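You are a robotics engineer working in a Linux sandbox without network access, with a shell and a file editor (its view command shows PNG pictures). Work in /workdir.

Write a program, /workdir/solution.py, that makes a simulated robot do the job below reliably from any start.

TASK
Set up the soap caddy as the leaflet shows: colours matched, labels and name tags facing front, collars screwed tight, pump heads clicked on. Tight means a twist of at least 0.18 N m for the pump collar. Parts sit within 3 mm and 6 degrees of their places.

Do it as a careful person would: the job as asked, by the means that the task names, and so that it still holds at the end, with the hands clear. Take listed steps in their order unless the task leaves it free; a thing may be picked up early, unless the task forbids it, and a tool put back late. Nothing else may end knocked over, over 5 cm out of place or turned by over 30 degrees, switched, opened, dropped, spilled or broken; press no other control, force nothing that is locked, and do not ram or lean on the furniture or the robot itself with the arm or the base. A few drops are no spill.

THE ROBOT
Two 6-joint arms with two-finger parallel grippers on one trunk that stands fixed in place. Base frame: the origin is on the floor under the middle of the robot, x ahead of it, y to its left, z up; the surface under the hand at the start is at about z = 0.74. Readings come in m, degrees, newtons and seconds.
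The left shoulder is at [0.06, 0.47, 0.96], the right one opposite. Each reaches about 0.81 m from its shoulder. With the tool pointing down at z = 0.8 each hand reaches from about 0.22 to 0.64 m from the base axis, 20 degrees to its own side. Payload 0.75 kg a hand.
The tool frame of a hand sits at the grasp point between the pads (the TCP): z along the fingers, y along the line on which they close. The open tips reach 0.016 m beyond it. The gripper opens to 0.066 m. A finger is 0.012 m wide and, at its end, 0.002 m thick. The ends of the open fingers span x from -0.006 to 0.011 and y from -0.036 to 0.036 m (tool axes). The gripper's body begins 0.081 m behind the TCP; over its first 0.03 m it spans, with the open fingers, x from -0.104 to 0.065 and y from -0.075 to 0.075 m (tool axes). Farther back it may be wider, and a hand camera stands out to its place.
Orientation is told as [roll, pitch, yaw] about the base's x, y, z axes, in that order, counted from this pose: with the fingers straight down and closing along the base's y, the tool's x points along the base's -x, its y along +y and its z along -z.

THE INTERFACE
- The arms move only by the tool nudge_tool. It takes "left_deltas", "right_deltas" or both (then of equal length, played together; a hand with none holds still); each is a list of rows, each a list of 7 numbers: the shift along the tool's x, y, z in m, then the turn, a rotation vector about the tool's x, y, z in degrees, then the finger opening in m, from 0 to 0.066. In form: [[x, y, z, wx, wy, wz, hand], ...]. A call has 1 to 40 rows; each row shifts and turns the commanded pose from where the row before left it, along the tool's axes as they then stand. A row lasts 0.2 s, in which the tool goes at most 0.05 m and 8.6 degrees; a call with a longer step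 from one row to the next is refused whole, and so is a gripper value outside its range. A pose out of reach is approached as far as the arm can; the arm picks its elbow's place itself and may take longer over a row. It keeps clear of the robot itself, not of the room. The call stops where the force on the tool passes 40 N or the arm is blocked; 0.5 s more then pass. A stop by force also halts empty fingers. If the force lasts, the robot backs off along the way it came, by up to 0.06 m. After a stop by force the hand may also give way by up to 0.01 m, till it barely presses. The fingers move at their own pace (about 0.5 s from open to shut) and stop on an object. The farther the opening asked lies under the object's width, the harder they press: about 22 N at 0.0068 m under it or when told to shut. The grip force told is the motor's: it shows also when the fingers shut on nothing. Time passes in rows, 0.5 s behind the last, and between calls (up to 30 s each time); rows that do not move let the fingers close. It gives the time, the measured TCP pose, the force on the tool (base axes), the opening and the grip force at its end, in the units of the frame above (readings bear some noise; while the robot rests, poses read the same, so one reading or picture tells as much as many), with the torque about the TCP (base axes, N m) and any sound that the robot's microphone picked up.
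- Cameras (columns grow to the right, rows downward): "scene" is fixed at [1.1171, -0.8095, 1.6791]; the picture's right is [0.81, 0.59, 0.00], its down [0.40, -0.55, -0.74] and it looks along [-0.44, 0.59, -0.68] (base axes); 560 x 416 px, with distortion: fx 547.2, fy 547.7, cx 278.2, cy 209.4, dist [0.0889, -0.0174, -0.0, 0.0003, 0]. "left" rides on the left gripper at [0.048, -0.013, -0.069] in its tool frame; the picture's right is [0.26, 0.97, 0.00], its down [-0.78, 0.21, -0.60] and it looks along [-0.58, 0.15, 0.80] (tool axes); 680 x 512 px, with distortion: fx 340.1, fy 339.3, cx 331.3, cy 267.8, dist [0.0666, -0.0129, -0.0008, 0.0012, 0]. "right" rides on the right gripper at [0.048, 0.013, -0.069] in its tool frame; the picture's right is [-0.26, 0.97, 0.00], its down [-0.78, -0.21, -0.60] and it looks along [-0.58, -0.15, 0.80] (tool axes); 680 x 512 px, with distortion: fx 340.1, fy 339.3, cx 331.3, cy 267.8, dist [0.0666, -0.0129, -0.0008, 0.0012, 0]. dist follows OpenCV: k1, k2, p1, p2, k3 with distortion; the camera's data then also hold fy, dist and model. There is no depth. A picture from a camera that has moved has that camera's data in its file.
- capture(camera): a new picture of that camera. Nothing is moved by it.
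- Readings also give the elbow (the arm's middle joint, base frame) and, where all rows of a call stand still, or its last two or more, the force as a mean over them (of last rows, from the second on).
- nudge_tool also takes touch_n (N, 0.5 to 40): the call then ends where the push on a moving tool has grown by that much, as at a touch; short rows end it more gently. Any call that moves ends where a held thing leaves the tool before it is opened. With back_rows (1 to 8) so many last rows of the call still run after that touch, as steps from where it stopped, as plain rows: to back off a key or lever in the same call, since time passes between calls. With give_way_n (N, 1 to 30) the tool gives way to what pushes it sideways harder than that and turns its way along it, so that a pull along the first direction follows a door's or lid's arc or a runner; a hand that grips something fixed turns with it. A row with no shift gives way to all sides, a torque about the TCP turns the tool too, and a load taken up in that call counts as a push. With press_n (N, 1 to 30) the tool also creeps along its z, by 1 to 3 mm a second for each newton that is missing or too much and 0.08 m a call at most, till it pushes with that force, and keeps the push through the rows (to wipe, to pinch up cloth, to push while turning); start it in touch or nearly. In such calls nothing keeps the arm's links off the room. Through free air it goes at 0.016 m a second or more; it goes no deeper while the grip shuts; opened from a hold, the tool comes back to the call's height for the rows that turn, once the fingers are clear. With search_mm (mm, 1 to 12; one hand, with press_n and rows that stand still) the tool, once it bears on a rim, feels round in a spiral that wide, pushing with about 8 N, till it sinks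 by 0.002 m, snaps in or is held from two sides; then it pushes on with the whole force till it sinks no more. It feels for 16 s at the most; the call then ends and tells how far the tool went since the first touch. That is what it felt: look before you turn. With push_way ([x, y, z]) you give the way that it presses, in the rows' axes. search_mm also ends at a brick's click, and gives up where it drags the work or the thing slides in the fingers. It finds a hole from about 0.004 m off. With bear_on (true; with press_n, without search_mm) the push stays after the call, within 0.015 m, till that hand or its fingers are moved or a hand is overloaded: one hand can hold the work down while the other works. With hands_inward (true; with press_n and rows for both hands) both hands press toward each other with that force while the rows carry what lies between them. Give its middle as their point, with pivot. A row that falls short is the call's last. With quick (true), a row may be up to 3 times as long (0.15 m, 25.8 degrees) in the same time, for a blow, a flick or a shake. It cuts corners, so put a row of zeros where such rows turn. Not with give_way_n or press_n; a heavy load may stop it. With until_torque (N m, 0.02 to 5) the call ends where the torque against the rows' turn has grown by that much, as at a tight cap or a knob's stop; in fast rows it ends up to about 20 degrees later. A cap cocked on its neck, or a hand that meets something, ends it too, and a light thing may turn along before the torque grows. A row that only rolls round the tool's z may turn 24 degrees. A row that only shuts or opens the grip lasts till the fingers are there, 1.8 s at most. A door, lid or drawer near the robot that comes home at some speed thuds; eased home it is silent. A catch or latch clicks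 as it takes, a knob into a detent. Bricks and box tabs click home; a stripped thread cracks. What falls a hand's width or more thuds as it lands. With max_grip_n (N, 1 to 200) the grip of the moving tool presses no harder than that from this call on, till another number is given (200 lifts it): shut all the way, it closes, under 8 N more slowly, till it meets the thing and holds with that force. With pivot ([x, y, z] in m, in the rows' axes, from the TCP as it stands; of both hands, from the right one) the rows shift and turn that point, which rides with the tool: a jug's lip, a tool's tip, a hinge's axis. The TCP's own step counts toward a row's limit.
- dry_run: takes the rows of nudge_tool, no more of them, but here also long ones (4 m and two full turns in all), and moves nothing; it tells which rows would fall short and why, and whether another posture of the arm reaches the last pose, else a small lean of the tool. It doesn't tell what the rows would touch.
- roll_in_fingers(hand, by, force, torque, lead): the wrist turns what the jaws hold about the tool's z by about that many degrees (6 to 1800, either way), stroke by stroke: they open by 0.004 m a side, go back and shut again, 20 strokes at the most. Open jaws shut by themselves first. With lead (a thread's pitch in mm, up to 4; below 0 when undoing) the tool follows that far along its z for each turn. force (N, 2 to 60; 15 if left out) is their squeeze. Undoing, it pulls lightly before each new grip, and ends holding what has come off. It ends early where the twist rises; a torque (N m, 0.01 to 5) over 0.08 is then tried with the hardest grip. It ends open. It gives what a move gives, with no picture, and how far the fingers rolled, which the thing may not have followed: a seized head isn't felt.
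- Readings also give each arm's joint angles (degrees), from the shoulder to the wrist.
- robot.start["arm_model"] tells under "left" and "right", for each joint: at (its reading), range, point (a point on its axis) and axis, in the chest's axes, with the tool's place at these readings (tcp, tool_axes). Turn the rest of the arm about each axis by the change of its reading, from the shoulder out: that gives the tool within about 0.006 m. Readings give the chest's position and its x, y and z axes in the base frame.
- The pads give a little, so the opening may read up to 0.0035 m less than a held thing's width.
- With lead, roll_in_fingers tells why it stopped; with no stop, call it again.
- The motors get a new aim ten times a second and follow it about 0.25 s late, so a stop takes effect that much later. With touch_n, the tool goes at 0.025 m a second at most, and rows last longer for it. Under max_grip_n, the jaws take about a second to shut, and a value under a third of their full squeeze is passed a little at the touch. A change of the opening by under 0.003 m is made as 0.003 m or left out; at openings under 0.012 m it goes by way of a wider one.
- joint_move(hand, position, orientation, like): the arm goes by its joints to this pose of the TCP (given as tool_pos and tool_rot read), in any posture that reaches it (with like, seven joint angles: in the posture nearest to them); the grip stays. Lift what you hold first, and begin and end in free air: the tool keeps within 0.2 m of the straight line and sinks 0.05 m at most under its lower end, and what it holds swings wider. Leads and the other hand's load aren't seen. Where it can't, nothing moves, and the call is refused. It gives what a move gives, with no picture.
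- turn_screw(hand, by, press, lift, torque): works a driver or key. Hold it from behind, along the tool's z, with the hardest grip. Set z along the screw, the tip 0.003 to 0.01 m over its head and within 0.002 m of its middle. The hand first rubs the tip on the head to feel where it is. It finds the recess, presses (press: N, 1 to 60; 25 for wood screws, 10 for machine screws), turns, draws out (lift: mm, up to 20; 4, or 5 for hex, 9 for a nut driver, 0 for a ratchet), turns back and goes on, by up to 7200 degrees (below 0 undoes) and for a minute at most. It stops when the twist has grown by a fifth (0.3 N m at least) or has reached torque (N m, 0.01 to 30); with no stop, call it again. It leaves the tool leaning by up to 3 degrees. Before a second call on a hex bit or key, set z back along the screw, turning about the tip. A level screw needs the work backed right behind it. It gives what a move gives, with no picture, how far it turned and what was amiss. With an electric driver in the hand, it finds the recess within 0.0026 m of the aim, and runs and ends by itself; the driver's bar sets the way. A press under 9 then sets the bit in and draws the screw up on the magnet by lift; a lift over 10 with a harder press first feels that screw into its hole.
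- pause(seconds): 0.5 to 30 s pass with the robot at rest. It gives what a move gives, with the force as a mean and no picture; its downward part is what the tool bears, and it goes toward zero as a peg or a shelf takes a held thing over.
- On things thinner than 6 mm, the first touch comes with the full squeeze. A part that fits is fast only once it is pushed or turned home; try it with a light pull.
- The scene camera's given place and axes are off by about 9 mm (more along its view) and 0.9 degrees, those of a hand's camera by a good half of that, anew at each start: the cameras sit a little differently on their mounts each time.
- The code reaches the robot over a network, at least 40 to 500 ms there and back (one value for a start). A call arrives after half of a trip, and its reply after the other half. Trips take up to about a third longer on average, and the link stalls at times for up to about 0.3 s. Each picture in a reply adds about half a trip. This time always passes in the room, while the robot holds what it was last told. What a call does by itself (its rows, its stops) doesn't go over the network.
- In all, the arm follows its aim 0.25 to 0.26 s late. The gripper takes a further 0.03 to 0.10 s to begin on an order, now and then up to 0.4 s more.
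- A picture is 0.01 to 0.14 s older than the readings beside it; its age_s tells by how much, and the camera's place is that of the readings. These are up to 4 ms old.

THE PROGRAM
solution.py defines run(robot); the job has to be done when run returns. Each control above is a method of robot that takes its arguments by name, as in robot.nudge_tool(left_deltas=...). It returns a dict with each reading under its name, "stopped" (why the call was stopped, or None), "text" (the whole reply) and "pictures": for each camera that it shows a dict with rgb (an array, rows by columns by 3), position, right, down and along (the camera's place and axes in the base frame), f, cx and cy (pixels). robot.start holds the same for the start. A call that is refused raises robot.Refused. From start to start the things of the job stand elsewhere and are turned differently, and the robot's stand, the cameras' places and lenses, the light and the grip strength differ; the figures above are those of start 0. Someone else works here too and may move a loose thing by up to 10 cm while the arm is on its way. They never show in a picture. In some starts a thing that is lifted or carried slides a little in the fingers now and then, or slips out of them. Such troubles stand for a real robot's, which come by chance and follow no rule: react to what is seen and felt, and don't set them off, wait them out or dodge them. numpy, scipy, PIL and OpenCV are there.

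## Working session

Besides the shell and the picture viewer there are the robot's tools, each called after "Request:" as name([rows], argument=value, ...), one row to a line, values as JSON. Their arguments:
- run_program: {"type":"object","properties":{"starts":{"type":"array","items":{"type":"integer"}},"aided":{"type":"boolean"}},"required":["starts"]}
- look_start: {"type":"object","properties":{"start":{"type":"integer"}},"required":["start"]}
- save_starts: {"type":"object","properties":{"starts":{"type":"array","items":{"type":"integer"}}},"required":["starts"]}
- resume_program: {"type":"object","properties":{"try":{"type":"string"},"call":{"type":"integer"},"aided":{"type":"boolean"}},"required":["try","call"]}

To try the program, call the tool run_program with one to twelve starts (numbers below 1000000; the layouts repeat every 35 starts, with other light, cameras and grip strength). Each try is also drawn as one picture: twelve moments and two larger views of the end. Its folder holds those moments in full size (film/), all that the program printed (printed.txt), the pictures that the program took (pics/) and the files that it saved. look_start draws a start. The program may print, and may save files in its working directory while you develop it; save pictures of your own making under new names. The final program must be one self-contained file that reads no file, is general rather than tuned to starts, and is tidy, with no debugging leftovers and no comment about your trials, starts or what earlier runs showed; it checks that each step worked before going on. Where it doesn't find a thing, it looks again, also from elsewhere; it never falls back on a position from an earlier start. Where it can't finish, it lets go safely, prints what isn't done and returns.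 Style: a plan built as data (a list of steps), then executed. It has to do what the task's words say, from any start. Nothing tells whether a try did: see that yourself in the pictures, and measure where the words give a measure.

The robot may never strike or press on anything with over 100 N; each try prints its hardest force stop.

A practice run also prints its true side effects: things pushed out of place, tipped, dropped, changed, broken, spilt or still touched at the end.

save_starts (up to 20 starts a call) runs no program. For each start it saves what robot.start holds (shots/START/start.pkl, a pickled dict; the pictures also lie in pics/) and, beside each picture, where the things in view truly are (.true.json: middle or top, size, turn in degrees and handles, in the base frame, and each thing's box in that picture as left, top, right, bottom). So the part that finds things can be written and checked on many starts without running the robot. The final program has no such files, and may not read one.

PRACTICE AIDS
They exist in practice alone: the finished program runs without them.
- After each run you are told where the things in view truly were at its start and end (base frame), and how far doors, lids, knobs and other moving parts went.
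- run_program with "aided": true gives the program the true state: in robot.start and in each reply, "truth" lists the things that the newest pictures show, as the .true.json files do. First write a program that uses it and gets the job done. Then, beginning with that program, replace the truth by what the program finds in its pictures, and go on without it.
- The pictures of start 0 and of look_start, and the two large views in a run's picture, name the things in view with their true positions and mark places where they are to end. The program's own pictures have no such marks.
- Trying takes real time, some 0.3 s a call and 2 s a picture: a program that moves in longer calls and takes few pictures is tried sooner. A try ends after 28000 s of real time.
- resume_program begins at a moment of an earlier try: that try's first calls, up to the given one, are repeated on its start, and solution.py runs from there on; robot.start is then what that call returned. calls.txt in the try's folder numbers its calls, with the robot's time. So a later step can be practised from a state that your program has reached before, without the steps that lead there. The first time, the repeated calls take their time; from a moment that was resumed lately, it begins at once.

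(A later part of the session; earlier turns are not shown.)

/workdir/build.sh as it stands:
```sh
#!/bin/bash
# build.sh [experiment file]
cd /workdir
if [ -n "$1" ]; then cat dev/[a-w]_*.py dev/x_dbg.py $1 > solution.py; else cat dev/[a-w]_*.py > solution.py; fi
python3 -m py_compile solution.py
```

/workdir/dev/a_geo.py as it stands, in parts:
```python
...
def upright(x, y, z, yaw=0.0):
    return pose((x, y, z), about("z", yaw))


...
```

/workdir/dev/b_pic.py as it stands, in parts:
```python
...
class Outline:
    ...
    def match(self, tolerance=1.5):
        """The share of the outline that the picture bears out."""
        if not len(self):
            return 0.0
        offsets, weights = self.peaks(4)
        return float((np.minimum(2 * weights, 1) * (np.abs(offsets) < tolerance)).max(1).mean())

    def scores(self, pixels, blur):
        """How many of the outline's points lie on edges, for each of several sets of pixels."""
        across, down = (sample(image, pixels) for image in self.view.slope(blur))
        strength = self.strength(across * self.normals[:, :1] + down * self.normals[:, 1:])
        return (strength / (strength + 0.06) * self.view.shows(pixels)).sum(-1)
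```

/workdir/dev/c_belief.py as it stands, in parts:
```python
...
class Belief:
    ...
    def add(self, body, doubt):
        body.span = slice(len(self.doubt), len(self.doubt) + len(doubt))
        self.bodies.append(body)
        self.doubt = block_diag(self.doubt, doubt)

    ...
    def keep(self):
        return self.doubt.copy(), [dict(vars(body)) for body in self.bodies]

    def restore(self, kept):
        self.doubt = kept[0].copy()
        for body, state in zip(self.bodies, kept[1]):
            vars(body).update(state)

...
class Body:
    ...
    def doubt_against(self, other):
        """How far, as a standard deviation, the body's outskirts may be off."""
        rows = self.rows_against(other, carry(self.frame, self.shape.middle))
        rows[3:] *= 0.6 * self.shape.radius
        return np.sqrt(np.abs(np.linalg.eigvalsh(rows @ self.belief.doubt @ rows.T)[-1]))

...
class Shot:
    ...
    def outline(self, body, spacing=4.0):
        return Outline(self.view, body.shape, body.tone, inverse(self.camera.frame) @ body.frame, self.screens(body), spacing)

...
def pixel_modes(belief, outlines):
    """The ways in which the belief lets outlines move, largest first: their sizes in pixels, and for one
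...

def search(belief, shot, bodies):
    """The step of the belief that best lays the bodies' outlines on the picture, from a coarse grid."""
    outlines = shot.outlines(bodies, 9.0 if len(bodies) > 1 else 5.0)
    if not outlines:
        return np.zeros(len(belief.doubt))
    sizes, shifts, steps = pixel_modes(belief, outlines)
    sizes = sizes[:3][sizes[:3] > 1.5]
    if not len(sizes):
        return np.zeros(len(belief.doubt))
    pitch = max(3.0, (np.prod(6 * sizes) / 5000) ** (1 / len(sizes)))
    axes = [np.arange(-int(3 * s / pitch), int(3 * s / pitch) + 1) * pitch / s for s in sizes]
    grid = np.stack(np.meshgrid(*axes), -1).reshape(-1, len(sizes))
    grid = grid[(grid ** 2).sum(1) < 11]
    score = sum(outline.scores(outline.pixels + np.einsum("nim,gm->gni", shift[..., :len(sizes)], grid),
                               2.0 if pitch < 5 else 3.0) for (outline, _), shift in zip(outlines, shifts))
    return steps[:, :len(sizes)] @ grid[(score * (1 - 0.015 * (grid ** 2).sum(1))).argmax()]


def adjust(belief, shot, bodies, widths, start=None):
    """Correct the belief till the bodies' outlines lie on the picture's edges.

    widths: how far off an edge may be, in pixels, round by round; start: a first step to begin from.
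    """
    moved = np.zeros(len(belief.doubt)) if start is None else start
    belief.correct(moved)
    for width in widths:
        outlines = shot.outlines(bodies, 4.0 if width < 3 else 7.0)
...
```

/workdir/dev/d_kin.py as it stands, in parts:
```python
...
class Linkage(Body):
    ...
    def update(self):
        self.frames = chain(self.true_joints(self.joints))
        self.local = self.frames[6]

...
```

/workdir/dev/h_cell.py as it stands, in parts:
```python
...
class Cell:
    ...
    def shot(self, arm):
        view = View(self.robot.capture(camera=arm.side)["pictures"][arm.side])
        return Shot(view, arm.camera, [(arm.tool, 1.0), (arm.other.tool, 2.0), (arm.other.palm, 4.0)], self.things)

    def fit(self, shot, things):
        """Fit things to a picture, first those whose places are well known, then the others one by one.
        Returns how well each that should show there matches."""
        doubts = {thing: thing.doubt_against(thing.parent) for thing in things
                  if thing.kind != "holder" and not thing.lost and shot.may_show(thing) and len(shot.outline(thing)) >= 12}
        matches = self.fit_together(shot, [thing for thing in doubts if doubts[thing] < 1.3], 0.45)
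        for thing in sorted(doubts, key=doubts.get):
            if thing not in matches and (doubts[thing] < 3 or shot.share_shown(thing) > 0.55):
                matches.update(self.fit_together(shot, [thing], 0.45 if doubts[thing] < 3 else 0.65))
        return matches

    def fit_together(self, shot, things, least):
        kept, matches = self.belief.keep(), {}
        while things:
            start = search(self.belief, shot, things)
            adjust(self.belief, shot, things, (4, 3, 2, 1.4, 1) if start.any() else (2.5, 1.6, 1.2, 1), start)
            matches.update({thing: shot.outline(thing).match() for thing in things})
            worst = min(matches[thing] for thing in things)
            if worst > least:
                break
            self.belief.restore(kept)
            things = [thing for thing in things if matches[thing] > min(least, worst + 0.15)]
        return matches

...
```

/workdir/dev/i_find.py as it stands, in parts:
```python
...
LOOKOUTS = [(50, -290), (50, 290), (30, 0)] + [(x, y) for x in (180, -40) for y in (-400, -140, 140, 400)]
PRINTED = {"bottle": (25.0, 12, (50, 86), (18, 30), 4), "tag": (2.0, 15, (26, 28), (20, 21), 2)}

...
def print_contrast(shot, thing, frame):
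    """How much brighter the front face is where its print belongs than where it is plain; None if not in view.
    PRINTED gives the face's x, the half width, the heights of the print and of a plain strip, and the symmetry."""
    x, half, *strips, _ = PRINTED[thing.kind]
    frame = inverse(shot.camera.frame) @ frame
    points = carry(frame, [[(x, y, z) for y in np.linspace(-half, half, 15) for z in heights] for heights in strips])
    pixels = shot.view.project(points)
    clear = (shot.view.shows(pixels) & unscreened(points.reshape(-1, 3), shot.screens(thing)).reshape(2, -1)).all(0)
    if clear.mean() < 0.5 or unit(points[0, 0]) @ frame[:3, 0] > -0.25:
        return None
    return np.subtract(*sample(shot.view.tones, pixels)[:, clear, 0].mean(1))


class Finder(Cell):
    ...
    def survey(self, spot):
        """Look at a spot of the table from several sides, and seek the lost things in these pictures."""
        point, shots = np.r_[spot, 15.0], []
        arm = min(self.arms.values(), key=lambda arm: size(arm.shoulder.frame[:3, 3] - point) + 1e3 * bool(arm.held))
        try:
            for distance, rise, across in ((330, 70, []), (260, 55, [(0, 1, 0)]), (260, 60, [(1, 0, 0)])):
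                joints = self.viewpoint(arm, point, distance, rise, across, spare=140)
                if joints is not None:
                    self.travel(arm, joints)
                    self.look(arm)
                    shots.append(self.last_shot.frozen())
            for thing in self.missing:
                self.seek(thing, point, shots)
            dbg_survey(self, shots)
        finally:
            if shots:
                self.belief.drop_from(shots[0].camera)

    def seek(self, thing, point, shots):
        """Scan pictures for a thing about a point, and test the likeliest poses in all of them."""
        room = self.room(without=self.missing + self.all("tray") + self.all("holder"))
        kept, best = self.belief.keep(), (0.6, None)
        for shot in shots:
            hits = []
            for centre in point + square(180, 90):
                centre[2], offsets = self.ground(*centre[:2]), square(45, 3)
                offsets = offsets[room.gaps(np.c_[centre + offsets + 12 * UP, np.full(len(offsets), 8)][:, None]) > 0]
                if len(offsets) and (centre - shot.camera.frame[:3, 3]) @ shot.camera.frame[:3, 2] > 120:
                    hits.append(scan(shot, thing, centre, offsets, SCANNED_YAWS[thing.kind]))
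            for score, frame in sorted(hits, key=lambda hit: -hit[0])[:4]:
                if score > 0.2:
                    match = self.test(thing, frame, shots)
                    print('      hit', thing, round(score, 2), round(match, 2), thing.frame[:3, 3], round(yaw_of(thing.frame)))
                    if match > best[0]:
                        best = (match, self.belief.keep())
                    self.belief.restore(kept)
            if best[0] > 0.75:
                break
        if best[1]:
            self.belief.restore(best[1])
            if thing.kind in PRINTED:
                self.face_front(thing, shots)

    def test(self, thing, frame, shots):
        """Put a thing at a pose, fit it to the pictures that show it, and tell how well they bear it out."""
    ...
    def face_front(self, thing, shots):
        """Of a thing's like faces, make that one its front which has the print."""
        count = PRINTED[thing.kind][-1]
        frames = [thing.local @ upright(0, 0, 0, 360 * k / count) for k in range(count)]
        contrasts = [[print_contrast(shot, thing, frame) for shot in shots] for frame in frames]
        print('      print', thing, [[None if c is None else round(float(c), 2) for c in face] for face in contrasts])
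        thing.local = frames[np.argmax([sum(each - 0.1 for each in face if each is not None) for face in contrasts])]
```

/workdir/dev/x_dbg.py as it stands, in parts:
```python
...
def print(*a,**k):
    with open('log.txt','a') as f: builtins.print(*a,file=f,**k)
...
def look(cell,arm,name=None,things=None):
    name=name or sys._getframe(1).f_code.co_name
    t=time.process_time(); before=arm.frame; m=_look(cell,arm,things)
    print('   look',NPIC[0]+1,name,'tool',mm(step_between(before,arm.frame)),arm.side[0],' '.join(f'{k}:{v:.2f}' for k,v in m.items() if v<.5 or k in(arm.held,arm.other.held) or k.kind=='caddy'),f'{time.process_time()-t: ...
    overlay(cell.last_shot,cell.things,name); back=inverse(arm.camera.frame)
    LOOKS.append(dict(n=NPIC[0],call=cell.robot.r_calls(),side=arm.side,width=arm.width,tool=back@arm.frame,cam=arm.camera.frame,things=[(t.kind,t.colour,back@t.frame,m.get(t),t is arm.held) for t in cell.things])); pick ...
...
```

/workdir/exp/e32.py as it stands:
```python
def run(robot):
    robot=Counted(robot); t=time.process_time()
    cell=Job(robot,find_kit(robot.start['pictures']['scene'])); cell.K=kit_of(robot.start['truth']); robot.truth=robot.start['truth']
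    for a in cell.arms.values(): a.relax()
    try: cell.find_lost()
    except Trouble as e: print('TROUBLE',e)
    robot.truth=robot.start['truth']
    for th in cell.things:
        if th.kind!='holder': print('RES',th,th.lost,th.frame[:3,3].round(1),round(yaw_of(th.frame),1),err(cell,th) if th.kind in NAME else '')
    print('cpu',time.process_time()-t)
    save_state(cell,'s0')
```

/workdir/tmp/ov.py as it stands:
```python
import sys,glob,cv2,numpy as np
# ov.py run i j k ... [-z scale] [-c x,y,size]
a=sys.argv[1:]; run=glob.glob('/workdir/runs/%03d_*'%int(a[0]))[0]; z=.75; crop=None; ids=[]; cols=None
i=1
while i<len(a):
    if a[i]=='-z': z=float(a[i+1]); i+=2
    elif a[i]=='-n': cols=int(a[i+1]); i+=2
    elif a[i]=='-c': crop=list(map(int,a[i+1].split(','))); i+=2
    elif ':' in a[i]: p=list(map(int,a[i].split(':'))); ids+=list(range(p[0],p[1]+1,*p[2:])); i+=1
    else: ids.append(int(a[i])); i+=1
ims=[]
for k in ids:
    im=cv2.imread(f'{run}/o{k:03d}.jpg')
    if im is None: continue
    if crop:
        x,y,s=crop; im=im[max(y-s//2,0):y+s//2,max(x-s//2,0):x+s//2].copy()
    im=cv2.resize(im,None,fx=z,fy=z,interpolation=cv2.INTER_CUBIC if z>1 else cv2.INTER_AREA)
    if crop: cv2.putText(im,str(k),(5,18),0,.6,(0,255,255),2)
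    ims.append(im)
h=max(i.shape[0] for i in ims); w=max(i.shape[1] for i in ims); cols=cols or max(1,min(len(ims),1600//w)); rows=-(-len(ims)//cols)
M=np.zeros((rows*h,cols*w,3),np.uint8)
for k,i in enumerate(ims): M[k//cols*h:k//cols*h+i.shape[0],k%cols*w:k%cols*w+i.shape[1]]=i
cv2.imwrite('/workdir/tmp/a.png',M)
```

```bash
cd /workdir && cat runs/045_start8/printed.txt | tail -5; grep -v hit runs/045_start8/log.txt | cut -c1-200; grep hit runs/045_start8/log.txt | awk '$5>0.5||$4>0.5' | cut -c1-90 | head -50
```

```text
   look 1 survey tool [ 5.47 11.44  3.2  -3.09  0.19  2.81] r  0.1s
   look 2 survey tool [-1.57 -0.59 -2.13  0.13 -0.37 -0.07] r  0.1s
   look 3 survey tool [-1.5  -1.28 -0.39  0.39 -0.04 -0.36] r pump:0.00 0.1s
      print teal bottle [[None, None, None], [None, None, None], [None, None, None], [None, None, -0.13]]
      print orange bottle [[None, None, None], [None, None, None], [None, None, None], [0.08, -0.06, None]]
      print purple bottle [[None, None, None], [None, -0.05, None], [None, None, None], [None, None, None]]
      print teal tag [[None, None, None], [0.05, 0.01, None]]
      print orange tag [[None, None, None], [0.04, 0.04, None]]
      print purple tag [[None, None, None], [0.04, 0.03, None]]
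   look 7 survey tool [-8.37 26.5   1.64 -2.42  2.05  2.96] l pump:0.24 pump:0.28 pump:0.25 0.2s
   look 8 survey tool [-0.73  0.49 -1.23 -0.32 -0.4   0.12] l tray:0.37 pump:0.09 pump:0.20 pump:0.26 0.2s
   look 9 survey tool [ 1.96  0.68  0.68 -0.23  0.87 -0.83] l tray:0.21 pump:0.17 pump:0.08 pump:0.23 0.2s
   look 13 survey tool [-1.06  1.34 -0.51 -0.12  0.16  0.04] l tray:0.31 tray:0.19 teal tag:0.47 purple clip:0.24 orange clip:0.24 0.5s
   look 14 survey tool [-0.55 -0.33  0.19 -0.09 -0.01 -0.11] l tray:0.39 tray:0.32 teal tag:0.27 purple clip:0.16 orange clip:0.21 0.3s
   look 15 survey tool [-0.57  0.41 -1.14  0.28 -0.   -0.14] l tray:0.11 tray:0.00 orange bottle:0.02 teal tag:0.40 purple clip:0.44 0.2s
RES tray False [  50.  -290.4   -0. ] 0.0 
RES tray False [ 49.9 290.3   0. ] 0.0 
RES leaflet False [-0.8  0.6  0. ] 0.1 
RES rack False [-62.1 290.6   0. ] 0.0 
RES pump False [-62. 218.   8.] 0.0 truth-belief [-0.25  0.2  -0.5 ]
RES pump False [-59.4 290.3   8. ] -0.0 truth-belief [-3.33 -0.29 -0.5 ]
RES pump False [-62. 362.   8.] -0.0 truth-belief [-0.07  0.21 -0.5 ]
RES caddy False [30.7 19.  -0. ] -0.5 
RES teal bottle False [ -39.9 -290.2    4. ] 7.2 truth-belief [-0.43  0.22 -0.47]
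RES orange bottle False [ -39.8 -204.8    4. ] -6.9 truth-belief [ 0.14 -0.21 -0.49]
RES purple bottle False [ -39.9 -375.     4. ] 3.7 truth-belief [-0.11  0.04 -0.52]
RES teal tag False [  55.1 -205.3    4. ] -0.6 truth-belief [0.24 0.51 0.  ]
RES orange tag False [  55.5 -375.5    4. ] -0.1 truth-belief [-0.55  0.7  -0.  ]
RES purple tag False [  55.3 -290.4    4. ] 0.0 truth-belief [0.41 0.63 0.  ]
RES teal clip False [ 130.7 -375.6    4. ] 0.2 truth-belief [-0.41  1.16 -0.  ]
RES orange clip False [ 131.3 -290.     4. ] -2.6 truth-belief [-0.35  0.89 -0.  ]
RES purple clip False [ 131.4 -204.9    4. ] -1.1 truth-belief [-0.78  0.6   0.  ]
RES head False [114.8 228.8   4. ] 14.7 truth-belief [  1.02 -23.52  -0.51]
RES head False [114.9 313.5   4. ] -9.8 truth-belief [  0.35 -23.56  -0.5 ]
RES head False [115.  398.4   4. ] -0.1 truth-belief [  -0.01 -110.74   -0.5 ]
RES collar False [ 52.5 333.8   4. ] -0.0 truth-belief [  0.98 -23.58   0.  ]
RES collar False [ 34.7 398.6   4. ] -0.0 truth-belief [ 18.75 -88.32   0.  ]
RES collar False [ 34.6 228.9   4. ] -0.0 truth-belief [  1.06 -23.5    0.01]
cpu 94.29730928400001
SAVED s0 call 20
      hit caddy 0.26 0.26 [  28.45 -143.57    0.  ] -1
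      hit caddy 0.2 0.08 [  63.99 -292.72    4.  ] 0
      hit caddy 0.29 0.23 [  24.31 -144.13   -0.  ] -4
      hit caddy 0.26 0.13 [ -59.96 -136.37    0.01] 1
      hit caddy 0.22 0.14 [  62.09 -143.1     0.  ] 25
      hit caddy 0.21 0.11 [  13.93 -303.56    3.98] 1
      hit teal bottle 0.62 0.79 [ -39.98 -289.81    3.99] 7
      hit teal bottle 0.57 0.8 [ -39.98 -289.88    3.99] 7
      hit teal bottle 0.54 0.8 [ -40.03 -289.82    3.99] 7
      hit teal bottle 0.51 0.79 [ -40.03 -289.9     3.99] 7
      hit orange bottle 0.63 0.84 [ -39.77 -204.33    4.  ] -7
      hit orange bottle 0.58 0.83 [ -39.75 -204.22    4.  ] -7
      hit orange bottle 0.5 0.84 [ -39.83 -204.34    4.  ] -7
      hit orange bottle 0.49 0.84 [ -39.81 -204.22    4.  ] -7
      hit purple bottle 0.47 0.77 [ -40.16 -374.8     4.02] 4
      hit purple bottle 0.46 0.76 [ -40.11 -374.8     4.02] 4
      hit purple bottle 0.27 0.77 [ -40.1  -374.88    4.02] 4
      hit purple bottle 0.27 0.76 [ -40.14 -374.9     4.02] 4
      hit teal tag 0.66 0.81 [  55.09 -205.37    4.  ] -1
      hit teal tag 0.61 0.82 [  55.15 -205.1     4.  ] -1
      hit teal tag 0.59 0.16 [  -8.65 -262.27    4.  ] 11
      hit teal tag 0.55 0.12 [ -50.41 -238.13    4.  ] -81
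      hit orange tag 0.61 0.8 [  55.5  -375.26    4.  ] 0
      hit orange tag 0.56 0.38 [ -37.32 -128.     -0.  ] -87
      hit orange tag 0.55 0.18 [ -24.56 -120.43    0.  ] 77
      hit purple tag 0.7 0.86 [  55.29 -290.22    4.  ] 0
      hit purple tag 0.68 0.87 [  55.33 -290.16    4.  ] 0
      hit teal clip 0.69 0.87 [ 130.74 -375.42    4.  ] 0
      hit orange clip 0.54 0.75 [ 131.37 -289.82    4.  ] -3
      hit orange clip 0.54 0.75 [ 131.34 -289.95    4.  ] -3
      hit purple clip 0.68 0.87 [ 131.51 -204.69    4.  ] -1
      hit purple clip 0.44 0.86 [ 131.8  -204.51    4.  ] -1
      hit head 0.58 0.0 [ -32.5 -249.5    4. ] 75
      hit head 0.49 0.0 [ -32.5 -117.5    0. ] -75
      hit head 0.46 0.25 [  47.82 -294.6     4.  ] 61
      hit head 0.43 0.0 [ 162.5 -279.5    4. ] 30
      hit head 0.58 0.27 [ -20.65 -124.78    0.  ] 93
      hit head 0.41 0.2 [  89.18 -172.92    4.  ] 169
      hit head 0.4 0.0 [ 174.5 -132.5    0. ] 60
      hit head 0.4 0.18 [  44.68 -206.95    4.  ] 58
      hit head 0.51 0.0 [-122.5 -114.5    0. ] 120
      hit head 0.5 0.18 [ 137.93 -179.9     4.  ] 154
      hit head 0.47 0.0 [ -29.5 -168.5    4. ] 0
      hit head 0.42 0.24 [  44.44 -397.8     4.  ] 83
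      hit head 0.58 0.0 [ -32.5 -249.5    4. ] 75
      hit head 0.49 0.0 [ -32.5 -117.5    0. ] -75
      hit head 0.46 0.25 [  47.82 -294.6     4.  ] 61
      hit head 0.43 0.0 [ 162.5 -279.5    4. ] 30
      hit head 0.58 0.27 [ -20.65 -124.78    0.  ] 93
      hit head 0.41 0.2 [  89.18 -172.92    4.  ] 169
```

```bash
cd /workdir && python3 tmp/ov.py 045 4:9 -n 3
```

```text
(no output)
```

View /workdir/tmp/a.png

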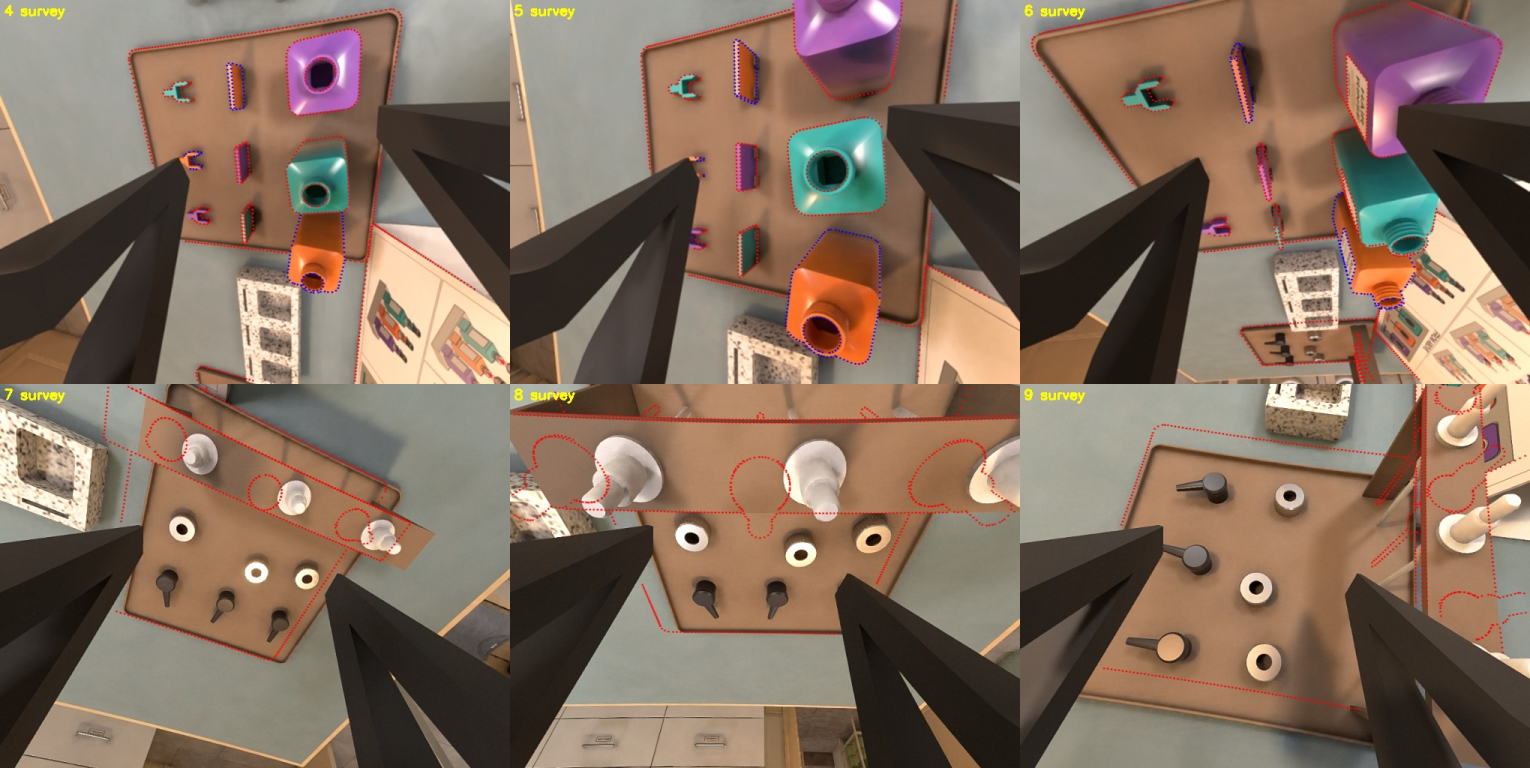

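```bash
cd /workdir && python3 - <<'E'
p='dev/c_belief.py'; s=open(p).read()
a=s.index('def search('); b=s.index('def adjust(')
s=s[:a]+'''def search(belief, shot, bodies):
    """Steps of the belief that lay the bodies' outlines on the picture, from a coarse grid: the best one,
    and if the grid is wide the next best peaks too. There are none if the doubt is too small to need them."""
    outlines = shot.outlines(bodies, 9.0 if len(bodies) > 1 else 5.0)
    sizes, shifts, steps = pixel_modes(belief, outlines) if outlines else (np.zeros(0), None, None)
    sizes = sizes[:3][sizes[:3] > 1.5]
    if not len(sizes):
        return []
    pitch = max(3.0, (np.prod(6 * sizes) / 8000) ** (1 / len(sizes)))
    axes = [np.arange(-int(3 * s / pitch), int(3 * s / pitch) + 1) * pitch / s for s in sizes]
    grid = np.stack(np.meshgrid(*axes), -1).reshape(-1, len(sizes))
    grid = grid[(grid ** 2).sum(1) < 11]
    score = sum(outline.scores(outline.pixels + np.einsum("nim,gm->gni", shift[..., :len(sizes)], grid),
                               2.0 if pitch < 5 else 3.0) for (outline, _), shift in zip(outlines, shifts))
    score, peaks = score * (1 - 0.015 * (grid ** 2).sum(1)), []
    while len(peaks) < min(len(grid) / 600, 8) and score.max() > -1:
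        peaks.append(grid[score.argmax()])
        score[np.linalg.norm((grid - peaks[-1]) * sizes, axis=1) < 12] = -1
    return [steps[:, :len(sizes)] @ peak for peak in peaks]


'''+s[b:]
s+='''

def settle(belief, shot, bodies):
    """Correct the belief by a picture of some bodies, from the start that ends best. Returns their matches."""
    kept, fits = belief.keep(), []
    for start in search(belief, shot, bodies) or [None]:
        belief.restore(kept)
        adjust(belief, shot, bodies, (2.5, 1.6, 1.2, 1) if start is None else (5, 3, 2, 1.4, 1), start)
        outlines = [shot.outline(body) for body in bodies]
        matches = [outline.match() for outline in outlines]
        fits.append((np.average(matches, weights=[len(each) + 1 for each in outlines]), matches, belief.keep()))
    _, matches, best = max(fits, key=lambda fit: fit[0])
    belief.restore(best)
    return dict(zip(bodies, matches))
'''
open(p,'w').write(s)
p='dev/h_cell.py'; s=open(p).read()
s=s.replace('''            start = search(self.belief, shot, things)
            adjust(self.belief, shot, things, (4, 3, 2, 1.4, 1) if start.any() else (2.5, 1.6, 1.2, 1), start)
            matches.update({thing: shot.outline(thing).match() for thing in things})
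''','''            matches.update(settle(self.belief, shot, things))
''')
s=s.replace('''        matches = self.fit_together(shot, [thing for thing in doubts if doubts[thing] < 1.3], 0.45)
''','''        known = [thing for thing in doubts if doubts[thing] < 1.3]
        matches = self.fit_together(shot, known, 0.6 if known and known[0].doubt_against(shot.camera) > 6 else 0.45)
''')
open(p,'w').write(s)
p='dev/i_find.py'; s=open(p).read()
s=s.replace('''            for thing in self.missing:
                self.seek(thing, point, shots)
''','''            absent = set()
            for thing in self.missing:
                if str(thing) not in absent and not self.seek(thing, point, shots):
                    absent.add(str(thing))
''')
s=s.replace('''                self.face_front(thing, shots)
''','''                self.face_front(thing, shots)
        return not thing.lost
''')
s=s.replace('''PRINTED = {"bottle": (25.0, 12, (50, 86), (18, 30), 4), "tag": (2.0, 15, (26, 28), (20, 21), 2)}''','''Print = namedtuple("Print", "x half_width heights plain_heights contrast faces")
PRINTED = {"bottle": Print(25.0, 12, (50, 86), (18, 30), 0.25, 4), "tag": Print(2.0, 15, (26, 28), (20, 21), 0.12, 2)}''')
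s=s.replace('''    """How much brighter the front face is where its print belongs than where it is plain; None if not in view.
    PRINTED gives the face's x, the half width, the heights of the print and of a plain strip, and the symmetry."""
    x, half, *strips, _ = PRINTED[thing.kind]
''','''    """How much brighter the front face is where its print belongs than where it is plain; 0 if not in view."""
    x, half, *strips, _, _ = PRINTED[thing.kind]
''')
s=s.replace("> -0.25:\n        return None","> -0.2:\n        return 0.0")
a=s.index('        count = PRINTED[thing.kind][-1]')
s=s[:a]+'''        mark = PRINTED[thing.kind]
        frames = [thing.local @ upright(0, 0, 0, 360 * k / mark.faces) for k in range(mark.faces)]
        contrasts = [max(print_contrast(shot, thing, frame) for shot in shots) for frame in frames]
        print('      print', thing, np.array(contrasts))
        if max(contrasts) > contrasts[0] + mark.contrast:
            thing.local = frames[np.argmax(contrasts)]
'''
open(p,'w').write(s)
p='dev/x_dbg.py'; s=open(p).read()
s=s.replace("if v<.5 or k in(arm.held,arm.other.held) or k.kind=='caddy')","if v<.5 or k in(arm.held,arm.other.held) or k.kind=='caddy' or (name=='survey' and k.kind in('tray','rack','leaflet')))")
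open(p,'w').write(s)
E
./build.sh exp/e32.py
cat > tmp/sv.py <<'E'
import sys,glob,re,numpy as np
for d in sorted(glob.glob('/workdir/runs/%03d_*'%int(sys.argv[1]))):
    try: L=open(d+'/log.txt').read().split('\n')
    except: print(d,'no log'); continue
    out=[]; worst=0
    for l in L:
        if l.startswith('RES'):
            if 'True' in l: out.append('LOST '+l[4:20])
            m=re.search(r'truth-belief \[(.*)\]',l)
            if m:
                e=np.array(m.group(1).split(),float); n=np.linalg.norm(e[:2])
                if n<30: worst=max(worst,n)
                if 2<n<30: out.append(f"{l[4:18].split(' F')[0]} {e[:2]}")
        if 'TROUBLE' in l or 'cpu' in l: out.append(l[:60])
    hits=[l.split() for l in L if ' hit ' in l]
    ms=[float(re.search(r' hit \D+ [\d.]+ ([\d.]+)',l).group(1)) for l in L if ' hit ' in l]
    print(d.split('/')[-1],'worst',round(worst,1),'mid',sorted(m for m in ms if .45<m<.7),out)
    if len(sys.argv)>2:
        for l in L:
            if 'look' in l or 'print' in l: print(l[:170])
E
```

```text
(no output)
```

Request:
run_program(starts=[8,22,17,1], aided=true)

```text
start 8: the program ran to its end; ended at 92 s after 20 calls; force stops 0; side effects: none; picture: runs/046_start8/film.png
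truly, at the start (base frame, m): square pump bottle middle [0.531, -0.251, 0.803], turned 98.0 degrees; name tag middle [0.626, -0.165, 0.762], turned 90.0 degrees; dip tube pump middle [0.505, 0.257, 0.819], turned 90.0 degrees; lock clip middle [0.709, -0.334, 0.75], turned 90.0 degrees; square pump bottle middle [0.531, -0.166, 0.803], turned 84.0 degrees; name tag middle [0.627, -0.335, 0.762], turned 90.0 degrees; dip tube pump middle [0.505, 0.329, 0.819], turned 90.0 degrees; lock clip middle [0.709, -0.249, 0.75], turned 90.0 degrees; square pump bottle middle [0.532, -0.336, 0.803], turned 94.0 degrees; name tag middle [0.627, -0.25, 0.762], turned 90.0 degrees; dip tube pump middle [0.504, 0.401, 0.819], turned 90.0 degrees; lock clip middle [0.708, -0.164, 0.75], turned 90.0 degrees; pump collar middle [0.603, 0.245, 0.752], turned 90.0 degrees; press-on pump head middle [0.696, 0.249, 0.754], turned 105.0 degrees; pump collar middle [0.62, 0.35, 0.752], turned 63.0 degrees; press-on pump head middle [0.695, 0.328, 0.754], turned 80.0 degrees
truly, at the end (base frame, m): square pump bottle middle [0.531, -0.251, 0.803], turned 98.0 degrees; name tag middle [0.626, -0.165, 0.762], turned 90.0 degrees; dip tube pump middle [0.505, 0.257, 0.819], turned 90.0 degrees; lock clip middle [0.709, -0.334, 0.75], turned 90.0 degrees; square pump bottle middle [0.531, -0.166, 0.803], turned 84.0 degrees; name tag middle [0.627, -0.335, 0.762], turned 90.0 degrees; lock clip middle [0.709, -0.249, 0.75], turned 90.0 degrees; square pump bottle middle [0.532, -0.336, 0.803], turned 94.0 degrees; name tag middle [0.627, -0.25, 0.762], turned 90.0 degrees; dip tube pump middle [0.504, 0.401, 0.819], turned 90.0 degrees; lock clip middle [0.708, -0.164, 0.75], turned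 90.0 degrees; pump collar middle [0.603, 0.245, 0.752], turned 90.0 degrees; press-on pump head middle [0.696, 0.249, 0.754], turned 105.0 degrees; pump collar middle [0.62, 0.35, 0.752], turned 63.0 degrees; press-on pump head middle [0.695, 0.328, 0.754], turned 80.0 degrees; pump collar middle [0.601, 0.415, 0.752], turned 90.0 degrees

start 22: the program ran to its end; ended at 97 s after 20 calls; force stops 0; side effects: none; picture: runs/046_start22/film.png
truly, at the start (base frame, m): square pump bottle middle [0.481, -0.15, 0.803], turned 98.0 degrees; name tag middle [0.576, -0.065, 0.762], turned 90.0 degrees; dip tube pump middle [0.461, 0.358, 0.819], turned 90.0 degrees; lock clip middle [0.658, -0.235, 0.75], turned 90.0 degrees; square pump bottle middle [0.481, -0.065, 0.803], turned 84.0 degrees; name tag middle [0.576, -0.235, 0.762], turned 90.0 degrees; dip tube pump middle [0.461, 0.43, 0.819], turned 90.0 degrees; lock clip middle [0.658, -0.15, 0.75], turned 90.0 degrees; square pump bottle middle [0.481, -0.235, 0.803], turned 94.0 degrees; name tag middle [0.576, -0.15, 0.762], turned 90.0 degrees; dip tube pump middle [0.461, 0.502, 0.819], turned 90.0 degrees; lock clip middle [0.658, -0.065, 0.75], turned 90.0 degrees; pump collar middle [0.558, 0.345, 0.752], turned 90.0 degrees; press-on pump head middle [0.651, 0.348, 0.754], turned 105.0 degrees; pump collar middle [0.558, 0.43, 0.752], turned 90.0 degrees; press-on pump head middle [0.651, 0.427, 0.754], turned 80.0 degrees
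truly, at the end (base frame, m): square pump bottle middle [0.481, -0.15, 0.803], turned 98.0 degrees; name tag middle [0.576, -0.065, 0.762], turned 90.0 degrees; dip tube pump middle [0.461, 0.358, 0.819], turned 90.0 degrees; lock clip middle [0.658, -0.235, 0.75], turned 90.0 degrees; square pump bottle middle [0.481, -0.065, 0.803], turned 84.0 degrees; name tag middle [0.576, -0.235, 0.762], turned 90.0 degrees; dip tube pump middle [0.461, 0.43, 0.819], turned 90.0 degrees; lock clip middle [0.658, -0.15, 0.75], turned 90.0 degrees; square pump bottle middle [0.481, -0.235, 0.803], turned 94.0 degrees; name tag middle [0.576, -0.15, 0.762], turned 90.0 degrees; dip tube pump middle [0.461, 0.502, 0.819], turned 90.0 degrees; lock clip middle [0.658, -0.065, 0.75], turned 90.0 degrees; pump collar middle [0.558, 0.345, 0.752], turned 90.0 degrees; press-on pump head middle [0.651, 0.348, 0.754], turned 105.0 degrees; pump collar middle [0.558, 0.43, 0.752], turned 90.0 degrees; press-on pump head middle [0.651, 0.427, 0.754], turned 80.0 degrees

start 17: the program ran to its end; ended at 87 s after 20 calls; force stops 0; side effects: none; picture: runs/046_start17/film.png
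truly, at the start (base frame, m): square pump bottle middle [0.48, -0.368, 0.803], turned 99.0 degrees; name tag middle [0.574, -0.281, 0.762], turned 91.0 degrees; dip tube pump middle [0.451, 0.14, 0.819], turned 91.0 degrees; lock clip middle [0.658, -0.45, 0.75], turned 91.0 degrees; square pump bottle middle [0.479, -0.283, 0.803], turned 85.0 degrees; name tag middle [0.576, -0.451, 0.762], turned 91.0 degrees; dip tube pump middle [0.45, 0.212, 0.819], turned 91.0 degrees; lock clip middle [0.657, -0.365, 0.75], turned 91.0 degrees; square pump bottle middle [0.481, -0.453, 0.803], turned 95.0 degrees; name tag middle [0.575, -0.366, 0.762], turned 91.0 degrees; dip tube pump middle [0.449, 0.284, 0.819], turned 91.0 degrees; lock clip middle [0.656, -0.28, 0.75], turned 91.0 degrees; pump collar middle [0.548, 0.128, 0.752], turned 91.0 degrees; press-on pump head middle [0.641, 0.133, 0.754], turned 106.0 degrees; pump collar middle [0.556, 0.229, 0.752], turned 17.0 degrees; press-on pump head middle [0.64, 0.212, 0.754], turned 81.0 degrees
truly, at the end (base frame, m): square pump bottle middle [0.48, -0.368, 0.803], turned 99.0 degrees; name tag middle [0.574, -0.281, 0.762], turned 91.0 degrees; dip tube pump middle [0.451, 0.14, 0.819], turned 91.0 degrees; lock clip middle [0.658, -0.45, 0.75], turned 91.0 degrees; square pump bottle middle [0.479, -0.283, 0.803], turned 85.0 degrees; name tag middle [0.576, -0.451, 0.762], turned 91.0 degrees; dip tube pump middle [0.45, 0.212, 0.819], turned 91.0 degrees; lock clip middle [0.657, -0.365, 0.75], turned 91.0 degrees; square pump bottle middle [0.481, -0.453, 0.803], turned 95.0 degrees; name tag middle [0.575, -0.366, 0.762], turned 91.0 degrees; dip tube pump middle [0.449, 0.284, 0.819], turned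 91.0 degrees; lock clip middle [0.656, -0.28, 0.75], turned 91.0 degrees; pump collar middle [0.548, 0.128, 0.752], turned 91.0 degrees; press-on pump head middle [0.641, 0.133, 0.754], turned 106.0 degrees; pump collar middle [0.556, 0.229, 0.752], turned 17.0 degrees; press-on pump head middle [0.64, 0.212, 0.754], turned 81.0 degrees

start 1: the program ran to its end; ended at 94 s after 20 calls; force stops 0; side effects: none; picture: runs/046_start1/film.png
truly, at the start (base frame, m): square pump bottle middle [0.428, -0.161, 0.803], turned 98.0 degrees; name tag middle [0.523, -0.076, 0.762], turned 90.0 degrees; dip tube pump middle [0.402, 0.346, 0.819], turned 90.0 degrees; lock clip middle [0.606, -0.245, 0.75], turned 90.0 degrees; square pump bottle middle [0.428, -0.076, 0.803], turned 84.0 degrees; name tag middle [0.524, -0.246, 0.762], turned 90.0 degrees; dip tube pump middle [0.402, 0.418, 0.819], turned 90.0 degrees; lock clip middle [0.605, -0.16, 0.75], turned 90.0 degrees; square pump bottle middle [0.429, -0.246, 0.803], turned 94.0 degrees; name tag middle [0.523, -0.161, 0.762], turned 90.0 degrees; dip tube pump middle [0.401, 0.49, 0.819], turned 90.0 degrees; lock clip middle [0.605, -0.075, 0.75], turned 90.0 degrees; pump collar middle [0.499, 0.334, 0.752], turned 90.0 degrees; press-on pump head middle [0.592, 0.339, 0.754], turned 105.0 degrees; pump collar middle [0.499, 0.419, 0.752], turned 90.0 degrees; press-on pump head middle [0.574, 0.42, 0.754], turned -119.0 degrees
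truly, at the end (base frame, m): square pump bottle middle [0.428, -0.161, 0.803], turned 98.0 degrees; name tag middle [0.523, -0.076, 0.762], turned 90.0 degrees; dip tube pump middle [0.402, 0.346, 0.819], turned 90.0 degrees; lock clip middle [0.606, -0.245, 0.75], turned 90.0 degrees; square pump bottle middle [0.428, -0.076, 0.803], turned 84.0 degrees; name tag middle [0.524, -0.246, 0.762], turned 90.0 degrees; dip tube pump middle [0.402, 0.418, 0.819], turned 90.0 degrees; lock clip middle [0.605, -0.16, 0.75], turned 90.0 degrees; square pump bottle middle [0.429, -0.246, 0.803], turned 94.0 degrees; name tag middle [0.523, -0.161, 0.762], turned 90.0 degrees; dip tube pump middle [0.401, 0.49, 0.819], turned 90.0 degrees; lock clip middle [0.605, -0.075, 0.75], turned 90.0 degrees; pump collar middle [0.499, 0.334, 0.752], turned 90.0 degrees; press-on pump head middle [0.592, 0.339, 0.754], turned 105.0 degrees; pump collar middle [0.499, 0.419, 0.752], turned 90.0 degrees; press-on pump head middle [0.574, 0.42, 0.754], turned -119.0 degrees
```

```bash
cd /workdir && python3 tmp/sv.py 46 v
```

```text
046_start1 worst 3.1 mid [0.54, 0.56, 0.62, 0.64] ['head [-1.76 -2.55]', 'cpu 81.007516811']
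   look 1 survey tool [-3.76 -6.24 -1.32  0.38 -1.08 -0.92] r tray:0.83 0.3s
   look 2 survey tool [ 0.74 -0.12 -0.1  -0.06  0.02 -0.01] r tray:0.63 0.1s
   look 3 survey tool [ 2.49 -0.56  1.77  0.32  0.14 -0.54] r tray:0.73 leaflet:0.67 0.1s
      print teal bottle [0.   0.   0.01 0.07]
      print orange bottle [0.44 0.   0.   0.  ]
      print purple bottle [0.   0.17 0.   0.  ]
      print teal tag [0.   0.03]
      print orange tag [0.   0.05]
      print purple tag [0.   0.05]
   look 7 survey tool [ 4.98 -2.63 -1.05  1.4  -3.49 -4.22] l tray:1.00 rack:0.82 0.5s
   look 8 survey tool [-0.16 -0.5   0.29 -0.04  0.04 -0.15] l tray:0.91 rack:0.89 0.1s
   look 9 survey tool [ 0.63 -0.61 -0.14  0.07  0.3   0.13] l tray:0.91 rack:0.96 leaflet:0.49 0.1s
   look 13 survey tool [ 0.36  1.01 -0.27  0.07 -0.07  0.01] l tray:0.92 tray:1.00 leaflet:0.99 0.2s
   look 14 survey tool [ 0.32 -1.39 -1.84  0.19 -0.21  0.11] l tray:0.97 tray:1.00 0.1s
   look 15 survey tool [-0.83 -0.06 -0.07 -0.19  0.17 -0.15] l tray:1.00 tray:0.97 leaflet:1.00 0.1s
046_start17 worst 2.9 mid [0.48, 0.53, 0.54, 0.67, 0.67, 0.67, 0.68, 0.68, 0.68] ['orange tag [-0.39  2.19]', 'teal clip [-0.83  2.78]', 'orange clip [-1.2   2.11]', 'cpu 83.082414175']
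   look 1 survey tool [-2.81  7.65  1.33  3.49  2.13  2.55] r tray:0.87 0.3s
   look 2 survey tool [-0.75 -0.89 -0.45 -0.14  0.18  0.03] r tray:0.70 0.1s
   look 3 survey tool [ 0.68 -0.89  0.02 -0.2   0.16  0.13] r tray:0.80 leaflet:0.42 0.1s
      print teal bottle [0.   0.22 0.04 0.  ]
      print orange bottle [0.34 0.   0.   0.  ]
      print purple bottle [0.   0.12 0.   0.  ]
      print teal tag [0.   0.04]
      print orange tag [0. 0.]
      print purple tag [0.   0.05]
   look 7 survey tool [-8.98 10.33 -1.05 -0.1  -1.04  2.  ] l tray:0.99 rack:0.96 0.6s
   look 8 survey tool [ 0.23  0.48 -0.24 -0.25 -0.1   0.01] l tray:0.94 rack:0.89 0.1s
   look 9 survey tool [ 1.22 -0.12 -0.4  -0.3   0.57 -0.24] l tray:0.96 rack:0.99 0.1s
   look 13 survey tool [ 3.5   0.36 -3.04 -0.09 -0.35 -0.23] r tray:1.00 tray:1.00 leaflet:1.00 0.2s
   look 14 survey tool [ 0.95  1.18  0.39  0.14 -0.15  0.13] r tray:1.00 tray:1.00 leaflet:1.00 0.1s
   look 15 survey tool [-1.33  0.17 -0.07  0.23  0.34  0.22] r tray:1.00 tray:0.69 leaflet:0.99 0.1s
046_start22 worst 2.2 mid [0.48, 0.48, 0.49, 0.49] ['purple bottle  [0.51 2.09]', 'teal clip [0.12 2.06]', 'cpu 77.86523626500001']
   look 1 survey tool [ 4.94 -0.21  1.66 -2.62 -0.25  1.31] r tray:0.92 tray:1.00 leaflet:0.95 0.4s
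   look 2 survey tool [-0.43 -1.22 -1.63 -0.11 -0.17 -0.02] r tray:0.89 leaflet:1.00 0.1s
   look 3 survey tool [-2.33 -1.46 -1.05  0.28 -0.2  -0.11] r tray:0.76 tray:0.70 pump:0.40 leaflet:0.77 0.1s
      print teal bottle [0. 0. 0. 0.]
      print orange bottle [0.43 0.   0.   0.  ]
      print purple bottle [0.   0.   0.   0.04]
      print teal tag [0.   0.04]
      print orange tag [0.   0.03]
      print purple tag [0.   0.04]
   look 7 survey tool [ 2.18 -4.87 -0.69 -0.23 -1.49 -0.84] l tray:1.00 rack:0.78 0.5s
   look 8 survey tool [-0.37  0.72 -0.05 -0.04 -0.16 -0.29] l tray:0.93 rack:0.88 0.2s
   look 9 survey tool [-1.    0.47  0.35 -0.26 -0.01  0.3 ] l tray:0.60 tray:0.96 rack:0.96 leaflet:0.81 0.2s
   look 13 survey tool [-0.07  0.08 -0.32  0.09  0.06 -0.01] l tray:0.89 tray:0.94 rack:0.64 leaflet:0.97 0.1s
   look 14 survey tool [ 0.19  1.09 -2.36 -0.    0.15  0.07] l tray:0.91 tray:1.00 leaflet:0.95 0.1s
   look 15 survey tool [-0.78 -0.12  0.   -0.31  0.01  0.05] l tray:0.91 tray:1.00 leaflet:0.99 0.1s
046_start8 worst 2.4 mid [0.68] ['teal clip [-0.31  2.38]', 'cpu 79.89445777']
   look 1 survey tool [ 4.09 11.16  2.39 -2.96 -0.01  2.7 ] r tray:0.90 tray:0.91 leaflet:1.00 0.3s
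   look 2 survey tool [-0.85 -0.89 -1.36 -0.02 -0.2  -0.02] r tray:0.86 leaflet:0.93 0.1s
   look 3 survey tool [-0.35 -0.58 -0.    0.26  0.17 -0.07] r tray:0.70 tray:0.67 leaflet:0.62 pump:0.00 pump:0.38 0.2s
      print teal bottle [0. 0. 0. 0.]
      print orange bottle [0.43 0.   0.   0.09]
      print purple bottle [0.   0.   0.   0.06]
      print teal tag [0.   0.03]
      print orange tag [0.   0.03]
      print purple tag [0.   0.05]
   look 7 survey tool [-8.69  4.83  1.32 -2.39  2.29  2.83] l tray:1.00 rack:0.94 0.5s
   look 8 survey tool [ 0.03  0.27 -0.61 -0.18 -0.29  0.01] l tray:0.93 rack:0.91 0.2s
   look 9 survey tool [-0.9   1.12 -0.5  -0.16 -0.51  0.13] l tray:0.88 leaflet:0.50 rack:0.98 0.2s
   look 13 survey tool [ 0.18  0.07 -1.38  0.18 -0.06  0.05] l tray:0.95 tray:1.00 leaflet:0.96 0.1s
   look 14 survey tool [ 1.83  0.69 -0.68  0.13 -0.13  0.3 ] l tray:1.00 tray:1.00 leaflet:1.00 0.1s
   look 15 survey tool [-0.87 -0.86  0.21 -0.13  0.24 -0.25] l tray:0.93 tray:1.00 leaflet:0.98 0.1s
```

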